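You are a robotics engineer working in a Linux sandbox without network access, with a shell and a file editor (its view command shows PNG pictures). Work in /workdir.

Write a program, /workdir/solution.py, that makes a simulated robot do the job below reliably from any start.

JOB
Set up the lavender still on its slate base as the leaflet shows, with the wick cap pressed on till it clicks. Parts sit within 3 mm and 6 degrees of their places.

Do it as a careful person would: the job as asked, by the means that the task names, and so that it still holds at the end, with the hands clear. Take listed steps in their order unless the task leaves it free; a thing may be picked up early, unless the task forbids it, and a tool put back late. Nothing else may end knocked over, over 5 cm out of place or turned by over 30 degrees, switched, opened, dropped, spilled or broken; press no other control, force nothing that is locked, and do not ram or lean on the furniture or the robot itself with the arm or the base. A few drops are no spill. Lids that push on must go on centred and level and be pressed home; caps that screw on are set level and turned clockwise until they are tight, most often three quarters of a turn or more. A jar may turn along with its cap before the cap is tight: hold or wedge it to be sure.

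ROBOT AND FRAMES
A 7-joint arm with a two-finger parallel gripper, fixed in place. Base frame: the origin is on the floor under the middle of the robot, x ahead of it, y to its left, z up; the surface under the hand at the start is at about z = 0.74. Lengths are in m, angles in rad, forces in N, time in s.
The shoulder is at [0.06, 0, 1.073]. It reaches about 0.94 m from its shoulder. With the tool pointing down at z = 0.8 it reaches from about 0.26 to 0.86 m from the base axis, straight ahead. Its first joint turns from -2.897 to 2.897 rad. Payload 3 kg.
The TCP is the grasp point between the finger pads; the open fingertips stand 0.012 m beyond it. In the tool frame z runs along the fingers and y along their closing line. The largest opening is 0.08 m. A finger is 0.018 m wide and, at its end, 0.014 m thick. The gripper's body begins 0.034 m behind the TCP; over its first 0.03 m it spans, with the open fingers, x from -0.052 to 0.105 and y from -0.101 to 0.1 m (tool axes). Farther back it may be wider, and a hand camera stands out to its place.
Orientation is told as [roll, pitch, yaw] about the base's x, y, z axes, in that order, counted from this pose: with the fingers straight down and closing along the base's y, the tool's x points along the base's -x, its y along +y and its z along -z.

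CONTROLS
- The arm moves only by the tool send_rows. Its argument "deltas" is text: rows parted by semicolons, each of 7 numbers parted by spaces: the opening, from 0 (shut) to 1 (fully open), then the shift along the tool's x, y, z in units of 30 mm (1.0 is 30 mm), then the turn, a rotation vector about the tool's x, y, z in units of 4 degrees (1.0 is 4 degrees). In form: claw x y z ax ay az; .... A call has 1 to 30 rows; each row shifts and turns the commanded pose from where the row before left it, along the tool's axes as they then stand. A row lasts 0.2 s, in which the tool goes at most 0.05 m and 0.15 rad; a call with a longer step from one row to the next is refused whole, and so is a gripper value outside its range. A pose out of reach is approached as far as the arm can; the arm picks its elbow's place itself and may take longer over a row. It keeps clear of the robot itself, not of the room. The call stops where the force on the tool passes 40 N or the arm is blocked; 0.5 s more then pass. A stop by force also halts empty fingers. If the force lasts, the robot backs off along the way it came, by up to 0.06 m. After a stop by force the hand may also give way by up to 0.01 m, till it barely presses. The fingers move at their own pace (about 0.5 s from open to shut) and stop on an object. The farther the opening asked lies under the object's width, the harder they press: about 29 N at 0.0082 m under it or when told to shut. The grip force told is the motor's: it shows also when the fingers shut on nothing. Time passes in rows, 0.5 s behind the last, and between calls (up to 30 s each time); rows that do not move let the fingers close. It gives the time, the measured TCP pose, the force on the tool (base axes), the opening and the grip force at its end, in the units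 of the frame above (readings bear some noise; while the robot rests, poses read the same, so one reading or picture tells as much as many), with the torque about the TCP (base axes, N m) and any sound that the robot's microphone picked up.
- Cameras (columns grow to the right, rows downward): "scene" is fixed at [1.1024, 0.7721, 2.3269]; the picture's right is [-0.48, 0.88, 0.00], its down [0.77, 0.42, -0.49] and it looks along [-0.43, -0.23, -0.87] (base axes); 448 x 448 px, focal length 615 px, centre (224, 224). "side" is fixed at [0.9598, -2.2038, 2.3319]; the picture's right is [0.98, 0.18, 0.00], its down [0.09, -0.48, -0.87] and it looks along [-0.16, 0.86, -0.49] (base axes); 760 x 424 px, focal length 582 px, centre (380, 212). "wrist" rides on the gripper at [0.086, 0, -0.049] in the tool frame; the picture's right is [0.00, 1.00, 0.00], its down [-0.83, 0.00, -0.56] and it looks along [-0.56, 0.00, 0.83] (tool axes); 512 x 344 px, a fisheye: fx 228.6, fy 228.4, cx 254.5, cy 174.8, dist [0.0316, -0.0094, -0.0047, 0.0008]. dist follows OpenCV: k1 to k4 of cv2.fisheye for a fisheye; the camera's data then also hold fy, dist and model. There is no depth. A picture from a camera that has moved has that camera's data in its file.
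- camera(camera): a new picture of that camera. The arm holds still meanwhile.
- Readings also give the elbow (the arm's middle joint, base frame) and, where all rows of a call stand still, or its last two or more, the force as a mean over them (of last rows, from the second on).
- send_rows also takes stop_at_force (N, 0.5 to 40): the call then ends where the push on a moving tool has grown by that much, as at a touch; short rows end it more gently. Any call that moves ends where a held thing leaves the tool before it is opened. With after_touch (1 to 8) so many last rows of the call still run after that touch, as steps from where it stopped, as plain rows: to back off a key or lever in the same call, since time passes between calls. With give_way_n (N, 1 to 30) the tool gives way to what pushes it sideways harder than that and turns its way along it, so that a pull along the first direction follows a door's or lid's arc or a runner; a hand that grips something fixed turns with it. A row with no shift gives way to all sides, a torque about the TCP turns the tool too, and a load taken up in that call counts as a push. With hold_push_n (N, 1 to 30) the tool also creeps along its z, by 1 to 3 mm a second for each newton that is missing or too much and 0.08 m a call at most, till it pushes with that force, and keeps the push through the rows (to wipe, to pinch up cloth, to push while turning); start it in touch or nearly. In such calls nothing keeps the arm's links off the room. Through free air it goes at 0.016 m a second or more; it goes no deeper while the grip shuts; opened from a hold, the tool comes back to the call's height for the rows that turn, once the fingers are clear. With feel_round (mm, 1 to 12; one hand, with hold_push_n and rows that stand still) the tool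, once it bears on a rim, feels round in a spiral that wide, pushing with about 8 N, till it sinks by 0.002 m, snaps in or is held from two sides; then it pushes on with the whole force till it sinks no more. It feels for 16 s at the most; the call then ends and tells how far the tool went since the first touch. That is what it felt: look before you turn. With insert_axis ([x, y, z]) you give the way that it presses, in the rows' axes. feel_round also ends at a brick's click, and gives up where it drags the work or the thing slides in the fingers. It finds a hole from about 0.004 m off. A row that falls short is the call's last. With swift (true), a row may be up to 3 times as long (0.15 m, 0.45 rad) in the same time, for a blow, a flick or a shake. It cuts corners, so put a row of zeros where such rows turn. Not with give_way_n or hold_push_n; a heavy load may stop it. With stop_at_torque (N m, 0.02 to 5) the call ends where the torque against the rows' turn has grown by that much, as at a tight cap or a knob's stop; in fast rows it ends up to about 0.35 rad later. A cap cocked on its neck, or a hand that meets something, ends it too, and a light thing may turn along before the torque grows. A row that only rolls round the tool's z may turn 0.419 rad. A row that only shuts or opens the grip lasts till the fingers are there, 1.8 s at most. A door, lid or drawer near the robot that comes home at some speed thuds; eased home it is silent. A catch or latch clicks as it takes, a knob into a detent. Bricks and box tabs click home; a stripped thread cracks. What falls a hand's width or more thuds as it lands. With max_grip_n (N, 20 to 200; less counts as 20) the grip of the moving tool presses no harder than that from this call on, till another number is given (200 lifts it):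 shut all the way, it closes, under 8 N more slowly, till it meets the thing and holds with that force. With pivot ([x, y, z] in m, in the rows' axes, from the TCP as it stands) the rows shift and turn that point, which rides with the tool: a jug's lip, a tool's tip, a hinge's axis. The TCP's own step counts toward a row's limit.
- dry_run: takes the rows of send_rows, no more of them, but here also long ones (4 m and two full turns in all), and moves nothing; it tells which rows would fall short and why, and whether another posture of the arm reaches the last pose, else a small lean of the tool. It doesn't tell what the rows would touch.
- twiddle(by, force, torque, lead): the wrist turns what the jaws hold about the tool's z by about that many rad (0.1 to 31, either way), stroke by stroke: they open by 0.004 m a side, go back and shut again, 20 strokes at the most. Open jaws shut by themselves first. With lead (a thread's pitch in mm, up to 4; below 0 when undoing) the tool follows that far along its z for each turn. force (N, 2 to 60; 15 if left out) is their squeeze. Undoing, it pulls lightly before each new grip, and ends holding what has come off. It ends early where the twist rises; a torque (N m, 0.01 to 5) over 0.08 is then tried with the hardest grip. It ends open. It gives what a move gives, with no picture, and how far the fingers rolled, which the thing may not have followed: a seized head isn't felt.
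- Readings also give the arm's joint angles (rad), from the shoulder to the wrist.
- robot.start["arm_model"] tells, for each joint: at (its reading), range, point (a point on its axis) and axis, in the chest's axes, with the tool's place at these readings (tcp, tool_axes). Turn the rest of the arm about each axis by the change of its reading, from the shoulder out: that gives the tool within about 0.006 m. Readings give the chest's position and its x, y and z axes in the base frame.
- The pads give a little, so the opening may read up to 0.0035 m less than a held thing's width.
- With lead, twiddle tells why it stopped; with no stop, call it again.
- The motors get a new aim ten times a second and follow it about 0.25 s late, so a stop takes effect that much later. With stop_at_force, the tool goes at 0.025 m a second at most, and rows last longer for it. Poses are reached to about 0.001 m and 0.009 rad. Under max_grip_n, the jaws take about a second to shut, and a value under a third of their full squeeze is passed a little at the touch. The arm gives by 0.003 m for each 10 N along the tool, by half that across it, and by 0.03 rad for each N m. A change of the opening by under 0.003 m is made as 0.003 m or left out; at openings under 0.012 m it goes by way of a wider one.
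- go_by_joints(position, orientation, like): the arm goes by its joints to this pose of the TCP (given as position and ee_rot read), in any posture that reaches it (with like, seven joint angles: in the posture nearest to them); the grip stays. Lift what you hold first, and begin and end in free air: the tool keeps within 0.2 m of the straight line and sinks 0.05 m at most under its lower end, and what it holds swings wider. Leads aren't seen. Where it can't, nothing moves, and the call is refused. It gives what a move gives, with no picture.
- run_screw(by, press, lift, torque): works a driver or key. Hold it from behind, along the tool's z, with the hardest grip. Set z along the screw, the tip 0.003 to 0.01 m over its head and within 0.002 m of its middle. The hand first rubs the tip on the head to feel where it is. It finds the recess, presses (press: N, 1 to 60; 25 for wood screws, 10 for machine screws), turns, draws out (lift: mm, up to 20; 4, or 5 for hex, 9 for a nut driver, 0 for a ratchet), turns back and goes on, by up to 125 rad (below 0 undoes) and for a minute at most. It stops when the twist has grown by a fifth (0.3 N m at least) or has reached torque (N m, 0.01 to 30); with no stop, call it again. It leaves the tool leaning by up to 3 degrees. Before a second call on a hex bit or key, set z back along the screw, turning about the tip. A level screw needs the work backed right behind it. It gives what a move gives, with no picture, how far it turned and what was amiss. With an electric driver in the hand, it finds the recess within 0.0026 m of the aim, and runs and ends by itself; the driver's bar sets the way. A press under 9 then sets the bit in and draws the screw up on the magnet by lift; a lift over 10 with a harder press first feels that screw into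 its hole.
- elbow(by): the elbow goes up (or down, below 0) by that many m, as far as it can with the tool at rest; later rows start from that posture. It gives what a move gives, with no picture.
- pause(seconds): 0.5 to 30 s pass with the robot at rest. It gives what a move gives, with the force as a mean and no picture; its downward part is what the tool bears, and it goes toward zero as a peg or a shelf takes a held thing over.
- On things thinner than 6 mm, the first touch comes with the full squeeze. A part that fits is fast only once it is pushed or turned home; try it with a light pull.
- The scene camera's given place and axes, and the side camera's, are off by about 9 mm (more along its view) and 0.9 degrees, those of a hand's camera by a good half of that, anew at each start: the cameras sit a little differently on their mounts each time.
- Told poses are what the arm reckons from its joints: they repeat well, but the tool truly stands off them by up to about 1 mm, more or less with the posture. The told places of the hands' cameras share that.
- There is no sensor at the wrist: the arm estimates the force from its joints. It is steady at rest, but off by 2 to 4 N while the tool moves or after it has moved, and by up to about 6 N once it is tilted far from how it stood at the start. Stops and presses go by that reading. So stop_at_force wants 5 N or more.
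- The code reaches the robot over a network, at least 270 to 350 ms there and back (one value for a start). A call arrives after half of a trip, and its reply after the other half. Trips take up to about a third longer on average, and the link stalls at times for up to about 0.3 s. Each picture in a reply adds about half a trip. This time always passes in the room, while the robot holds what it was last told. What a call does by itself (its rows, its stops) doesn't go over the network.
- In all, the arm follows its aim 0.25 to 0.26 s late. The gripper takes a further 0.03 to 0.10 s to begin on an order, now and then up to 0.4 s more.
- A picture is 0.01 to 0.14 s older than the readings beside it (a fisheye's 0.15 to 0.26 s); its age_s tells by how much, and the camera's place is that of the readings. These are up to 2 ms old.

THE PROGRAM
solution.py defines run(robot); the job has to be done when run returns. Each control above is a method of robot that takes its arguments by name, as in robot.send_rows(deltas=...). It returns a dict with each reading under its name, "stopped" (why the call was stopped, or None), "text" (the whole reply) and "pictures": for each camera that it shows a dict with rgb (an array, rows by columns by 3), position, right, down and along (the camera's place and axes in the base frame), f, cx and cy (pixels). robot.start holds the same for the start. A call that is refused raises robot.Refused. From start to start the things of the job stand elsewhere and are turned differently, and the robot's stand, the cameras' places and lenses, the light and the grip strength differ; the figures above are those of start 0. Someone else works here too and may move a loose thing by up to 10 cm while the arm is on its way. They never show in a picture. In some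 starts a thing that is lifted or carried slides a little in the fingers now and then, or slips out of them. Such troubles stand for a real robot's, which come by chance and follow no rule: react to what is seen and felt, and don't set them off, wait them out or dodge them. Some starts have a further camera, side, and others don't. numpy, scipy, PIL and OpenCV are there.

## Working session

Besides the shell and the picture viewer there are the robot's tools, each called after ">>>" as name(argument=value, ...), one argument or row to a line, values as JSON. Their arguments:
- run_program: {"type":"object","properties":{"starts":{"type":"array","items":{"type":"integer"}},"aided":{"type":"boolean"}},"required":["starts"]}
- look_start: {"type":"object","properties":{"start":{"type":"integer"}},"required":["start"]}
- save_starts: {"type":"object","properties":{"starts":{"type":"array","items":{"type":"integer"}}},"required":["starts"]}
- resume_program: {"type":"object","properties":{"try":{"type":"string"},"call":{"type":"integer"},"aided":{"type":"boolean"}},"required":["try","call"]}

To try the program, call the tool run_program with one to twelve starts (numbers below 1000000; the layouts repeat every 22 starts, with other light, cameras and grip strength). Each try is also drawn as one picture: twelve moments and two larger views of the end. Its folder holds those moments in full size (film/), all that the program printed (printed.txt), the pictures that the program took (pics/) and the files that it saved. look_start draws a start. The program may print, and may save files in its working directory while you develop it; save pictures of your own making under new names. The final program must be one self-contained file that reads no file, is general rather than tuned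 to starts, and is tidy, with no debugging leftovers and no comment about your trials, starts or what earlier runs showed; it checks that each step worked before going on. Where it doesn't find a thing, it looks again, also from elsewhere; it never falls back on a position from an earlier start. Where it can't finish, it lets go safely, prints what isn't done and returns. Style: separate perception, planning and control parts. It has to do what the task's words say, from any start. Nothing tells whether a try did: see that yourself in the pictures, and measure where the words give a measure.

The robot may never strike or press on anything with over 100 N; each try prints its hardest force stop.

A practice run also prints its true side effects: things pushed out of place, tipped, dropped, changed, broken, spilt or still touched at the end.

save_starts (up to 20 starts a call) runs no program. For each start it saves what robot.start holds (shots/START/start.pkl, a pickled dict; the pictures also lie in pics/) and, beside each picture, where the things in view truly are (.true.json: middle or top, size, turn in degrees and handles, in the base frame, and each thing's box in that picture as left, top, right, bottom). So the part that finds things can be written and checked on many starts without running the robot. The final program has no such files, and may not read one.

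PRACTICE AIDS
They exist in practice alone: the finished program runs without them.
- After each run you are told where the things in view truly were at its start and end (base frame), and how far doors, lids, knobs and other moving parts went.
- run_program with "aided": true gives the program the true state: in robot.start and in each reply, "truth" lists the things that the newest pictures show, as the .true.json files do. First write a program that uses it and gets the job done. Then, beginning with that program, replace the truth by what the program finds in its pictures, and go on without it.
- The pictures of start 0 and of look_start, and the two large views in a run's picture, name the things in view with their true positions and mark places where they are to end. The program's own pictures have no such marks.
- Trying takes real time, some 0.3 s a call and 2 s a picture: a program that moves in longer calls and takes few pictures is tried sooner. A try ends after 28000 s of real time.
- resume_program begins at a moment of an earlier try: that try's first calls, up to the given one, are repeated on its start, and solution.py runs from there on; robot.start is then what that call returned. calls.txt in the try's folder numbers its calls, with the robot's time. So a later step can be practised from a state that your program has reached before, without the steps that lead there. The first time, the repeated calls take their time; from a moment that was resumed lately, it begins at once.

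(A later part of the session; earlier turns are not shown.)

>>> run_program(
  starts=[2,7,8,9,13,14,15,16,17,18,19],
  aided=true,
)

```text
start 2: the program ran to its end; ended at 83 s after 34 calls; force stops 0; side effects: none; picture: runs/013_start2/film.png
truly, at the start (base frame, m): slate base middle [0.498, 0.524, 0.751], turned 135.0 degrees; iron leg middle [0.14, 0.471, 0.785], turned -47.0 degrees; iron leg middle [0.167, 0.441, 0.785], turned -47.0 degrees; iron leg middle [0.145, 0.53, 0.785], turned -47.0 degrees; iron leg middle [0.172, 0.501, 0.785], turned -47.0 degrees; iron leg middle [0.2, 0.471, 0.785], turned -47.0 degrees; trivet ring middle [0.234, 0.637, 0.747], turned -57.0 degrees; trivet ring middle [0.082, 0.762, 0.747], turned -152.0 degrees; spirit burner middle [0.387, 0.174, 0.755], turned 110.0 degrees; small beaker middle [0.523, 0.281, 0.761], turned -23.0 degrees; copper boiler middle [0.701, 0.353, 0.777], turned 163.0 degrees; copper column middle [0.474, 0.217, 0.766], turned 44.0 degrees; lavender cartridge middle [0.349, 0.473, 0.753], turned -66.0 degrees; onion head middle [0.533, 0.059, 0.77], turned -35.0 degrees; cooling bucket middle [0.665, 0.023, 0.775], turned 134.0 degrees; cooling coil middle [0.795, 0.197, 0.783], turned 95.0 degrees
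truly, at the end (base frame, m): slate base middle [0.498, 0.524, 0.751], turned 135.0 degrees; iron leg middle [0.113, 0.5, 0.785], turned -47.0 degrees; iron leg middle [0.14, 0.471, 0.785], turned -47.0 degrees; iron leg middle [0.167, 0.441, 0.785], turned -47.0 degrees; iron leg middle [0.145, 0.53, 0.785], turned -47.0 degrees; iron leg middle [0.172, 0.501, 0.785], turned -47.0 degrees; iron leg middle [0.2, 0.471, 0.785], turned -47.0 degrees; trivet ring middle [0.234, 0.637, 0.747], turned -57.0 degrees; trivet ring middle [0.082, 0.762, 0.747], turned -152.0 degrees; spirit burner middle [0.387, 0.174, 0.755], turned 110.0 degrees; small beaker middle [0.523, 0.281, 0.761], turned -23.0 degrees; copper boiler middle [0.701, 0.353, 0.777], turned 163.0 degrees; copper column middle [0.474, 0.217, 0.766], turned 44.0 degrees; lavender cartridge middle [0.349, 0.473, 0.753], turned -66.0 degrees; onion head middle [0.533, 0.059, 0.77], turned -35.0 degrees; cooling bucket middle [0.665, 0.023, 0.775], turned 134.0 degrees
[]

start 7: the program ran to its end; ended at 84 s after 34 calls; force stops 0; side effects: none; picture: runs/013_start7/film.png
truly, at the start (base frame, m): slate base middle [0.432, 0.409, 0.751], turned -48.0 degrees; iron leg middle [0.105, 0.544, 0.785], turned -57.0 degrees; iron leg middle [0.127, 0.51, 0.785], turned -57.0 degrees; iron leg middle [0.148, 0.477, 0.785], turned -57.0 degrees; iron leg middle [0.142, 0.568, 0.785], turned -57.0 degrees; iron leg middle [0.164, 0.534, 0.785], turned -57.0 degrees; iron leg middle [0.185, 0.5, 0.785], turned -57.0 degrees; trivet ring middle [0.236, 0.631, 0.747], turned -52.0 degrees; trivet ring middle [0.106, 0.744, 0.747], turned -155.0 degrees; spirit burner middle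 [0.346, 0.334, 0.755], turned -51.0 degrees; small beaker middle [0.281, 0.313, 0.761], turned -147.0 degrees; copper boiler middle [0.632, 0.24, 0.777], turned -42.0 degrees; copper column middle [0.489, 0.172, 0.766], turned 72.0 degrees; lavender cartridge middle [0.417, 0.248, 0.753], turned -109.0 degrees; onion head middle [0.615, 0.45, 0.77], turned -54.0 degrees; cooling bucket middle [0.576, 0.103, 0.775], turned 38.0 degrees
truly, at the end (base frame, m): slate base middle [0.432, 0.409, 0.751], turned -48.0 degrees; iron leg middle [0.105, 0.544, 0.785], turned -57.0 degrees; iron leg middle [0.127, 0.51, 0.785], turned -57.0 degrees; iron leg middle [0.148, 0.477, 0.785], turned -57.0 degrees; iron leg middle [0.142, 0.568, 0.785], turned -57.0 degrees; iron leg middle [0.164, 0.534, 0.785], turned -57.0 degrees; iron leg middle [0.185, 0.5, 0.785], turned -57.0 degrees; trivet ring middle [0.236, 0.631, 0.747], turned -52.0 degrees; trivet ring middle [0.106, 0.744, 0.747], turned -155.0 degrees; spirit burner middle [0.346, 0.334, 0.755], turned -51.0 degrees; small beaker middle [0.281, 0.313, 0.761], turned -147.0 degrees; copper boiler middle [0.632, 0.24, 0.777], turned -42.0 degrees; copper column middle [0.489, 0.172, 0.766], turned 72.0 degrees; lavender cartridge middle [0.417, 0.248, 0.753], turned -109.0 degrees; onion head middle [0.615, 0.45, 0.77], turned -54.0 degrees; cooling bucket middle [0.576, 0.103, 0.775], turned 38.0 degrees
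[]

start 8: the program ran to its end; ended at 89 s after 35 calls; force stops 0; side effects: none; picture: runs/013_start8/film.png
truly, at the start (base frame, m): slate base middle [0.444, 0.536, 0.751], turned 68.0 degrees; iron leg middle [0.002, 0.543, 0.785], turned -42.0 degrees; iron leg middle [0.032, 0.516, 0.785], turned -42.0 degrees; iron leg middle [0.061, 0.489, 0.785], turned -42.0 degrees; iron leg middle [0.031, 0.575, 0.785], turned -42.0 degrees; iron leg middle [0.061, 0.549, 0.785], turned -42.0 degrees; iron leg middle [0.091, 0.522, 0.785], turned -42.0 degrees; trivet ring middle [0.164, 0.608, 0.747], turned -147.0 degrees; trivet ring middle [-0.017, 0.776, 0.747], turned 5.0 degrees; spirit burner middle [0.164, 0.423, 0.755], turned -115.0 degrees; small beaker middle [0.256, 0.346, 0.761], turned 138.0 degrees; copper boiler middle [0.564, 0.269, 0.777], turned 91.0 degrees; copper column middle [0.321, 0.22, 0.766], turned -55.0 degrees; lavender cartridge middle [0.333, 0.313, 0.753], turned -125.0 degrees; onion head middle [0.428, 0.181, 0.77], turned 130.0 degrees; cooling bucket middle [0.621, 0.009, 0.775], turned 106.0 degrees
truly, at the end (base frame, m): slate base middle [0.444, 0.536, 0.751], turned 68.0 degrees; iron leg middle [0.002, 0.543, 0.785], turned -42.0 degrees; iron leg middle [0.032, 0.516, 0.785], turned -42.0 degrees; iron leg middle [0.061, 0.489, 0.785], turned -42.0 degrees; iron leg middle [0.031, 0.575, 0.785], turned -42.0 degrees; iron leg middle [0.061, 0.549, 0.785], turned -42.0 degrees; iron leg middle [0.091, 0.522, 0.785], turned -42.0 degrees; trivet ring middle [0.164, 0.608, 0.747], turned -147.0 degrees; trivet ring middle [-0.017, 0.776, 0.747], turned 5.0 degrees; spirit burner middle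 [0.164, 0.423, 0.755], turned -115.0 degrees; small beaker middle [0.256, 0.346, 0.761], turned 138.0 degrees; copper boiler middle [0.564, 0.269, 0.777], turned 91.0 degrees; copper column middle [0.321, 0.22, 0.766], turned -55.0 degrees; lavender cartridge middle [0.333, 0.313, 0.753], turned -125.0 degrees; onion head middle [0.428, 0.181, 0.77], turned 130.0 degrees; cooling bucket middle [0.621, 0.009, 0.775], turned 106.0 degrees
[('COIL', 0.54)]

start 9: the program ran to its end; ended at 82 s after 34 calls; force stops 0; side effects: none; picture: runs/013_start9/film.png
truly, at the start (base frame, m): slate base middle [0.436, 0.577, 0.751], turned -43.0 degrees; iron leg middle [0.089, 0.66, 0.785], turned -52.0 degrees; iron leg middle [0.113, 0.629, 0.785], turned -52.0 degrees; iron leg middle [0.138, 0.597, 0.785], turned -52.0 degrees; iron leg middle [0.123, 0.687, 0.785], turned -52.0 degrees; iron leg middle [0.148, 0.656, 0.785], turned -52.0 degrees; iron leg middle [0.173, 0.624, 0.785], turned -52.0 degrees; trivet ring middle [0.496, 0.74, 0.747], turned 41.0 degrees; trivet ring middle [0.202, 0.761, 0.747], turned 151.0 degrees; spirit burner middle [0.227, 0.508, 0.755], turned -38.0 degrees; small beaker middle [0.255, 0.597, 0.761], turned -131.0 degrees; copper boiler middle [0.595, 0.39, 0.777], turned -51.0 degrees; copper column middle [0.361, 0.417, 0.766], turned 90.0 degrees; lavender cartridge middle [0.587, 0.6, 0.753], turned 43.0 degrees; onion head middle [0.452, 0.322, 0.77], turned -23.0 degrees; cooling bucket middle [0.745, 0.213, 0.775], turned 49.0 degrees
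truly, at the end (base frame, m): slate base middle [0.436, 0.577, 0.751], turned -43.0 degrees; iron leg middle [0.089, 0.66, 0.785], turned -52.0 degrees; iron leg middle [0.113, 0.629, 0.785], turned -52.0 degrees; iron leg middle [0.138, 0.597, 0.785], turned -52.0 degrees; iron leg middle [0.123, 0.687, 0.785], turned -52.0 degrees; iron leg middle [0.148, 0.656, 0.785], turned -52.0 degrees; iron leg middle [0.173, 0.624, 0.785], turned -52.0 degrees; trivet ring middle [0.496, 0.74, 0.747], turned 41.0 degrees; trivet ring middle [0.202, 0.761, 0.747], turned 151.0 degrees; spirit burner middle [0.227, 0.508, 0.755], turned -38.0 degrees; small beaker middle [0.255, 0.597, 0.761], turned -131.0 degrees; copper boiler middle [0.595, 0.39, 0.777], turned -51.0 degrees; copper column middle [0.361, 0.417, 0.766], turned 90.0 degrees; lavender cartridge middle [0.587, 0.6, 0.753], turned 43.0 degrees; onion head middle [0.452, 0.322, 0.77], turned -23.0 degrees; cooling bucket middle [0.745, 0.213, 0.775], turned 49.0 degrees
[]

start 13: the program ran to its end; ended at 86 s after 34 calls; force stops 0; side effects: none; picture: runs/013_start13/film.png
truly, at the start (base frame, m): slate base middle [0.516, 0.375, 0.751], turned -45.0 degrees; iron leg middle [0.16, 0.461, 0.785], turned -46.0 degrees; iron leg middle [0.188, 0.432, 0.785], turned -46.0 degrees; iron leg middle [0.215, 0.403, 0.785], turned -46.0 degrees; iron leg middle [0.192, 0.492, 0.785], turned -46.0 degrees; iron leg middle [0.219, 0.463, 0.785], turned -46.0 degrees; iron leg middle [0.247, 0.434, 0.785], turned -46.0 degrees; trivet ring middle [0.331, 0.535, 0.747], turned -56.0 degrees; trivet ring middle [0.161, 0.679, 0.747], turned 153.0 degrees; spirit burner middle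 [0.385, 0.315, 0.755], turned -19.0 degrees; small beaker middle [0.685, 0.445, 0.761], turned -35.0 degrees; copper boiler middle [0.641, 0.185, 0.777], turned -49.0 degrees; copper column middle [0.54, 0.138, 0.766], turned -41.0 degrees; lavender cartridge middle [0.758, 0.239, 0.753], turned 131.0 degrees; onion head middle [0.616, 0.051, 0.77], turned -35.0 degrees; cooling bucket middle [0.801, -0.086, 0.775], turned -43.0 degrees
truly, at the end (base frame, m): slate base middle [0.516, 0.375, 0.751], turned -45.0 degrees; iron leg middle [0.16, 0.461, 0.785], turned -46.0 degrees; iron leg middle [0.188, 0.432, 0.785], turned -46.0 degrees; iron leg middle [0.215, 0.403, 0.785], turned -46.0 degrees; iron leg middle [0.192, 0.492, 0.785], turned -46.0 degrees; iron leg middle [0.219, 0.463, 0.785], turned -46.0 degrees; iron leg middle [0.247, 0.434, 0.785], turned -46.0 degrees; trivet ring middle [0.331, 0.535, 0.747], turned -56.0 degrees; trivet ring middle [0.161, 0.679, 0.747], turned 153.0 degrees; spirit burner middle [0.385, 0.315, 0.755], turned -19.0 degrees; small beaker middle [0.685, 0.445, 0.761], turned -35.0 degrees; copper boiler middle [0.641, 0.185, 0.777], turned -49.0 degrees; copper column middle [0.54, 0.138, 0.766], turned -41.0 degrees; lavender cartridge middle [0.758, 0.239, 0.753], turned 131.0 degrees; onion head middle [0.616, 0.051, 0.77], turned -35.0 degrees; cooling bucket middle [0.801, -0.086, 0.775], turned -43.0 degrees
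[]

start 14: the program ran to its end; ended at 91 s after 35 calls; force stops 0; side effects: none; picture: runs/013_start14/film.png
truly, at the start (base frame, m): slate base middle [0.437, 0.458, 0.751], turned -49.0 degrees; iron leg middle [0.084, 0.571, 0.785], turned -47.0 degrees; iron leg middle [0.111, 0.541, 0.785], turned -47.0 degrees; iron leg middle [0.138, 0.512, 0.785], turned -47.0 degrees; iron leg middle [0.116, 0.6, 0.785], turned -47.0 degrees; iron leg middle [0.143, 0.571, 0.785], turned -47.0 degrees; iron leg middle [0.17, 0.542, 0.785], turned -47.0 degrees; trivet ring middle [0.25, 0.6, 0.747], turned -49.0 degrees; trivet ring middle [0.044, 0.811, 0.747], turned 104.0 degrees; spirit burner middle [0.268, 0.309, 0.755], turned 96.0 degrees; small beaker middle [0.329, 0.387, 0.761], turned -30.0 degrees; copper boiler middle [0.626, 0.298, 0.777], turned 61.0 degrees; copper column middle [0.465, 0.242, 0.766], turned -101.0 degrees; lavender cartridge middle [0.362, 0.296, 0.753], turned -71.0 degrees; onion head middle [0.536, 0.134, 0.77], turned -35.0 degrees; cooling bucket middle [0.678, 0.006, 0.775], turned -46.0 degrees
truly, at the end (base frame, m): slate base middle [0.437, 0.458, 0.751], turned -49.0 degrees; iron leg middle [0.084, 0.571, 0.785], turned -47.0 degrees; iron leg middle [0.111, 0.541, 0.785], turned -47.0 degrees; iron leg middle [0.138, 0.512, 0.785], turned -47.0 degrees; iron leg middle [0.116, 0.6, 0.785], turned -47.0 degrees; iron leg middle [0.143, 0.571, 0.785], turned -47.0 degrees; iron leg middle [0.17, 0.542, 0.785], turned -47.0 degrees; trivet ring middle [0.25, 0.6, 0.747], turned -49.0 degrees; trivet ring middle [0.044, 0.811, 0.747], turned 104.0 degrees; spirit burner middle [0.268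, 0.309, 0.755], turned 96.0 degrees; small beaker middle [0.329, 0.387, 0.761], turned -30.0 degrees; copper boiler middle [0.626, 0.298, 0.777], turned 61.0 degrees; copper column middle [0.465, 0.242, 0.766], turned -101.0 degrees; lavender cartridge middle [0.362, 0.296, 0.753], turned -71.0 degrees; onion head middle [0.536, 0.134, 0.77], turned -35.0 degrees; cooling bucket middle [0.678, 0.006, 0.775], turned -46.0 degrees
[('CAP', 0.44)]

start 15: the program ran to its end; ended at 86 s after 34 calls; force stops 0; side effects: none; picture: runs/013_start15/film.png
truly, at the start (base frame, m): slate base middle [0.521, 0.59, 0.751], turned -118.0 degrees; iron leg middle [0.081, 0.559, 0.785], turned -61.0 degrees; iron leg middle [0.101, 0.524, 0.785], turned -61.0 degrees; iron leg middle [0.121, 0.489, 0.785], turned -61.0 degrees; iron leg middle [0.12, 0.581, 0.785], turned -61.0 degrees; iron leg middle [0.139, 0.546, 0.785], turned -61.0 degrees; iron leg middle [0.159, 0.511, 0.785], turned -61.0 degrees; trivet ring middle [0.245, 0.62, 0.747], turned -30.0 degrees; trivet ring middle [0.043, 0.737, 0.747], turned 88.0 degrees; spirit burner middle [0.337, 0.269, 0.755], turned 131.0 degrees; small beaker middle [0.353, 0.342, 0.761], turned 122.0 degrees; copper boiler middle [0.59, 0.251, 0.777], turned -45.0 degrees; copper column middle [0.693, 0.137, 0.766], turned 98.0 degrees; lavender cartridge middle [0.507, 0.342, 0.753], turned -79.0 degrees; onion head middle [0.428, 0.227, 0.77], turned -73.0 degrees; cooling bucket middle [0.557, 0.083, 0.775], turned 36.0 degrees
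truly, at the end (base frame, m): slate base middle [0.521, 0.59, 0.751], turned -118.0 degrees; iron leg middle [0.081, 0.559, 0.785], turned -61.0 degrees; iron leg middle [0.101, 0.524, 0.785], turned -61.0 degrees; iron leg middle [0.121, 0.489, 0.785], turned -61.0 degrees; iron leg middle [0.12, 0.581, 0.785], turned -61.0 degrees; iron leg middle [0.139, 0.546, 0.785], turned -61.0 degrees; iron leg middle [0.159, 0.511, 0.785], turned -61.0 degrees; trivet ring middle [0.245, 0.62, 0.747], turned -30.0 degrees; trivet ring middle [0.043, 0.737, 0.747], turned 88.0 degrees; spirit burner middle [0.337, 0.269, 0.755], turned 131.0 degrees; small beaker middle [0.353, 0.342, 0.761], turned 122.0 degrees; copper boiler middle [0.59, 0.251, 0.777], turned -45.0 degrees; copper column middle [0.693, 0.137, 0.766], turned 98.0 degrees; lavender cartridge middle [0.507, 0.342, 0.753], turned -79.0 degrees; onion head middle [0.428, 0.227, 0.77], turned -73.0 degrees; cooling bucket middle [0.557, 0.083, 0.775], turned 36.0 degrees
[('COIL', 0.54), ('BEAKER', 0.53)]

start 16: the program ran to its end; ended at 183 s after 69 calls; force stops 0; side effects: none; picture: runs/013_start16/film.png
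truly, at the start (base frame, m): slate base middle [0.534, 0.558, 0.751], turned 45.0 degrees; iron leg middle [0.087, 0.51, 0.785], turned -37.0 degrees; iron leg middle [0.119, 0.486, 0.785], turned -37.0 degrees; iron leg middle [0.151, 0.462, 0.785], turned -37.0 degrees; iron leg middle [0.114, 0.545, 0.785], turned -37.0 degrees; iron leg middle [0.146, 0.521, 0.785], turned -37.0 degrees; iron leg middle [0.178, 0.497, 0.785], turned -37.0 degrees; trivet ring middle [0.242, 0.629, 0.747], turned -45.0 degrees; trivet ring middle [0.071, 0.774, 0.747], turned 164.0 degrees; spirit burner middle [0.302, 0.34, 0.755], turned 176.0 degrees; small beaker middle [0.679, 0.31, 0.761], turned -68.0 degrees; copper boiler middle [0.49, 0.263, 0.777], turned -117.0 degrees; copper column middle [0.672, 0.484, 0.766], turned -42.0 degrees; lavender cartridge middle [0.339, 0.439, 0.753], turned 55.0 degrees; onion head middle [0.589, 0.384, 0.77], turned -71.0 degrees; cooling bucket middle [0.588, 0.067, 0.775], turned -118.0 degrees
truly, at the end (base frame, m): slate base middle [0.534, 0.558, 0.751], turned 45.0 degrees; iron leg middle [0.087, 0.51, 0.785], turned -37.0 degrees; iron leg middle [0.151, 0.462, 0.785], turned -37.0 degrees; iron leg middle [0.114, 0.545, 0.785], turned -37.0 degrees; iron leg middle [0.146, 0.521, 0.785], turned -37.0 degrees; iron leg middle [0.178, 0.497, 0.785], turned -37.0 degrees; trivet ring middle [0.242, 0.629, 0.747], turned -45.0 degrees; trivet ring middle [0.071, 0.774, 0.747], turned 164.0 degrees; spirit burner middle [0.302, 0.34, 0.755], turned 176.0 degrees; small beaker middle [0.679, 0.31, 0.761], turned -68.0 degrees; copper boiler middle [0.49, 0.263, 0.777], turned -117.0 degrees; copper column middle [0.672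, 0.484, 0.766], turned -42.0 degrees; lavender cartridge middle [0.339, 0.439, 0.753], turned 55.0 degrees; onion head middle [0.589, 0.384, 0.77], turned -71.0 degrees; cooling bucket middle [0.588, 0.067, 0.775], turned -118.0 degrees; cooling coil middle [0.805, 0.155, 0.783], turned -157.0 degrees
[('COIL', 0.49)]

start 17: the program ran to its end; ended at 85 s after 34 calls; force stops 0; side effects: none; picture: runs/013_start17/film.png
truly, at the start (base frame, m): slate base middle [0.562, 0.523, 0.751], turned 59.0 degrees; iron leg middle [0.183, 0.502, 0.785], turned -51.0 degrees; iron leg middle [0.208, 0.471, 0.785], turned -51.0 degrees; iron leg middle [0.233, 0.44, 0.785], turned -51.0 degrees; iron leg middle [0.217, 0.53, 0.785], turned -51.0 degrees; iron leg middle [0.242, 0.499, 0.785], turned -51.0 degrees; iron leg middle [0.268, 0.467, 0.785], turned -51.0 degrees; trivet ring middle [0.331, 0.595, 0.747], turned 101.0 degrees; trivet ring middle [0.064, 0.714, 0.747], turned 82.0 degrees; spirit burner middle [0.376, 0.426, 0.755], turned -38.0 degrees; small beaker middle [0.372, 0.309, 0.761], turned 144.0 degrees; copper boiler middle [0.74, 0.328, 0.777], turned 15.0 degrees; copper column middle [0.598, 0.15, 0.766], turned -30.0 degrees; lavender cartridge middle [0.471, 0.23, 0.753], turned 49.0 degrees; onion head middle [0.86, 0.246, 0.77], turned 39.0 degrees; cooling bucket middle [0.761, -0.014, 0.775], turned 73.0 degrees
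truly, at the end (base frame, m): slate base middle [0.562, 0.523, 0.751], turned 59.0 degrees; iron leg middle [0.183, 0.502, 0.785], turned -51.0 degrees; iron leg middle [0.208, 0.471, 0.785], turned -51.0 degrees; iron leg middle [0.233, 0.44, 0.785], turned -51.0 degrees; iron leg middle [0.217, 0.53, 0.785], turned -51.0 degrees; iron leg middle [0.242, 0.499, 0.785], turned -51.0 degrees; iron leg middle [0.268, 0.467, 0.785], turned -51.0 degrees; trivet ring middle [0.331, 0.595, 0.747], turned 101.0 degrees; trivet ring middle [0.064, 0.714, 0.747], turned 82.0 degrees; spirit burner middle [0.376, 0.426, 0.755], turned -38.0 degrees; small beaker middle [0.372, 0.309, 0.761], turned 144.0 degrees; copper boiler middle [0.74, 0.328, 0.777], turned 15.0 degrees; copper column middle [0.598, 0.15, 0.766], turned -30.0 degrees; lavender cartridge middle [0.471, 0.23, 0.753], turned 49.0 degrees; onion head middle [0.86, 0.246, 0.77], turned 39.0 degrees; cooling bucket middle [0.761, -0.014, 0.775], turned 73.0 degrees
[('BOILER', 0.54)]

start 18: the program ran to its end; ended at 88 s after 34 calls; force stops 0; side effects: none; picture: runs/013_start18/film.png
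truly, at the start (base frame, m): slate base middle [0.496, 0.582, 0.751], turned -119.0 degrees; iron leg middle [0.067, 0.561, 0.785], turned -52.0 degrees; iron leg middle [0.092, 0.529, 0.785], turned -52.0 degrees; iron leg middle [0.116, 0.497, 0.785], turned -52.0 degrees; iron leg middle [0.102, 0.588, 0.785], turned -52.0 degrees; iron leg middle [0.127, 0.556, 0.785], turned -52.0 degrees; iron leg middle [0.151, 0.524, 0.785], turned -52.0 degrees; trivet ring middle [0.226, 0.615, 0.747], turned 38.0 degrees; trivet ring middle [0.091, 0.764, 0.747], turned -131.0 degrees; spirit burner middle [0.18, 0.436, 0.755], turned -21.0 degrees; small beaker middle [0.295, 0.386, 0.761], turned 87.0 degrees; copper boiler middle [0.591, 0.376, 0.777], turned 121.0 degrees; copper column middle [0.402, 0.185, 0.766], turned -35.0 degrees; lavender cartridge middle [0.408, 0.369, 0.753], turned -120.0 degrees; onion head middle [0.577, 0.183, 0.77], turned 35.0 degrees; cooling bucket middle [0.668, 0.093, 0.775], turned -46.0 degrees
truly, at the end (base frame, m): slate base middle [0.496, 0.582, 0.751], turned -119.0 degrees; iron leg middle [0.067, 0.561, 0.785], turned -52.0 degrees; iron leg middle [0.092, 0.529, 0.785], turned -52.0 degrees; iron leg middle [0.116, 0.497, 0.785], turned -52.0 degrees; iron leg middle [0.102, 0.588, 0.785], turned -52.0 degrees; iron leg middle [0.127, 0.556, 0.785], turned -52.0 degrees; iron leg middle [0.151, 0.524, 0.785], turned -52.0 degrees; trivet ring middle [0.226, 0.615, 0.747], turned 38.0 degrees; trivet ring middle [0.091, 0.764, 0.747], turned -131.0 degrees; spirit burner middle [0.18, 0.436, 0.755], turned -21.0 degrees; small beaker middle [0.295, 0.386, 0.761], turned 87.0 degrees; copper boiler middle [0.591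, 0.376, 0.777], turned 121.0 degrees; copper column middle [0.402, 0.185, 0.766], turned -35.0 degrees; lavender cartridge middle [0.408, 0.369, 0.753], turned -120.0 degrees; onion head middle [0.577, 0.183, 0.77], turned 35.0 degrees; cooling bucket middle [0.668, 0.093, 0.775], turned -46.0 degrees
[]

start 19: the program ran to its end; ended at 85 s after 34 calls; force stops 0; side effects: none; picture: runs/013_start19/film.png
truly, at the start (base frame, m): slate base middle [0.538, 0.595, 0.751], turned 47.0 degrees; iron leg middle [0.106, 0.588, 0.785], turned -57.0 degrees; iron leg middle [0.128, 0.554, 0.785], turned -57.0 degrees; iron leg middle [0.15, 0.521, 0.785], turned -57.0 degrees; iron leg middle [0.165, 0.578, 0.785], turned -57.0 degrees; iron leg middle [0.187, 0.545, 0.785], turned -57.0 degrees; trivet ring middle [0.264, 0.675, 0.747], turned 28.0 degrees; trivet ring middle [0.074, 0.831, 0.747], turned -47.0 degrees; spirit burner middle [0.313, 0.389, 0.755], turned 144.0 degrees; small beaker middle [0.44, 0.361, 0.761], turned 121.0 degrees; copper boiler middle [0.559, 0.341, 0.777], turned -49.0 degrees; copper column middle [0.437, 0.26, 0.766], turned -56.0 degrees; lavender cartridge middle [0.347, 0.305, 0.753], turned 89.0 degrees; onion head middle [0.512, 0.214, 0.77], turned -57.0 degrees; cooling bucket middle [0.617, 0.142, 0.775], turned -117.0 degrees; cooling coil middle [0.732, 0.313, 0.783], turned -76.0 degrees
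truly, at the end (base frame, m): slate base middle [0.538, 0.595, 0.751], turned 47.0 degrees; iron leg middle [0.106, 0.588, 0.785], turned -57.0 degrees; iron leg middle [0.128, 0.554, 0.785], turned -57.0 degrees; iron leg middle [0.15, 0.521, 0.785], turned -57.0 degrees; iron leg middle [0.143, 0.612, 0.785], turned -57.0 degrees; iron leg middle [0.165, 0.578, 0.785], turned -57.0 degrees; iron leg middle [0.187, 0.545, 0.785], turned -57.0 degrees; trivet ring middle [0.264, 0.675, 0.747], turned 28.0 degrees; trivet ring middle [0.074, 0.831, 0.747], turned -47.0 degrees; spirit burner middle [0.313, 0.389, 0.755], turned 144.0 degrees; small beaker middle [0.44, 0.361, 0.761], turned 121.0 degrees; copper boiler middle [0.559, 0.341, 0.777], turned -49.0 degrees; copper column middle [0.437, 0.26, 0.766], turned -56.0 degrees; lavender cartridge middle [0.347, 0.305, 0.753], turned 89.0 degrees; onion head middle [0.512, 0.214, 0.77], turned -57.0 degrees; cooling bucket middle [0.617, 0.142, 0.775], turned -117.0 degrees
[]
```

```bash
cd /workdir; ls; ls dev dev/src runs; wc -l dev/src/*; cat dev/build.sh
```

```text
dev
pics
runs
shots
solution.py
start0
view
dev:
build.sh
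cal0.py
cal1.py
e1.py
e2.py
e3.py
e4.py
f1.py
f10.py
f11.py
f2.py
f3.py
f4.py
f5.py
f6.py
f7.py
f8.py
f9.py
g1.py
g2.py
geo.py
h1.py
h2.py
h3.py
h4.py
h5.py
h6.py
i1.py
i2.py
i3.py
i4.py
i5.py
i6.py
i7.py
i8.py
i9.py
j1.py
j2.py
j3.py
j4.py
leaf.py
logs.py
mont.py
mot.py
mounts007.pkl
p2.py
prof.py
slides.py
sol.py
src
src_v1
t1.py
tools.py
x0.npy
x1.py
x2.py

dev/src:
a_base.py
b1_shapes.py
b2_parts.py
c1_see.py
c2_cal.py
c3_find.py
c4_scene.py
d1_plan.py
d2_parts.py
e1_hand.py
f1_job.py
g_dev.py

runs:
002_start1
003_start0
004_start0
005_start0
006_start1
007_start0
007_start1
007_start2
007_start3
007_start4
007_start5
007_start6
007_start7
007_start8
007_start9
008_start0
008_start1
009_start0
010_start10
010_start11
010_start12
010_start13
010_start2
010_start3
010_start4
010_start5
010_start6
010_start7
010_start8
010_start9
011_start0
011_start5
012_start0
012_start10
012_start11
012_start3
012_start5
012_start6
013_start13
013_start14
013_start15
013_start16
013_start17
013_start18
013_start19
013_start2
013_start7
013_start8
013_start9
  112 dev/src/a_base.py
  258 dev/src/b1_shapes.py
   84 dev/src/b2_parts.py
  152 dev/src/c1_see.py
   24 dev/src/c2_cal.py
  210 dev/src/c3_find.py
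  175 dev/src/c4_scene.py
  246 dev/src/d1_plan.py
  122 dev/src/d2_parts.py
  160 dev/src/e1_hand.py
  392 dev/src/f1_job.py
   30 dev/src/g_dev.py
 1965 total
cd /workdir; cat $(ls dev/src/*.py | LC_ALL=C sort) > dev/sol.py
```

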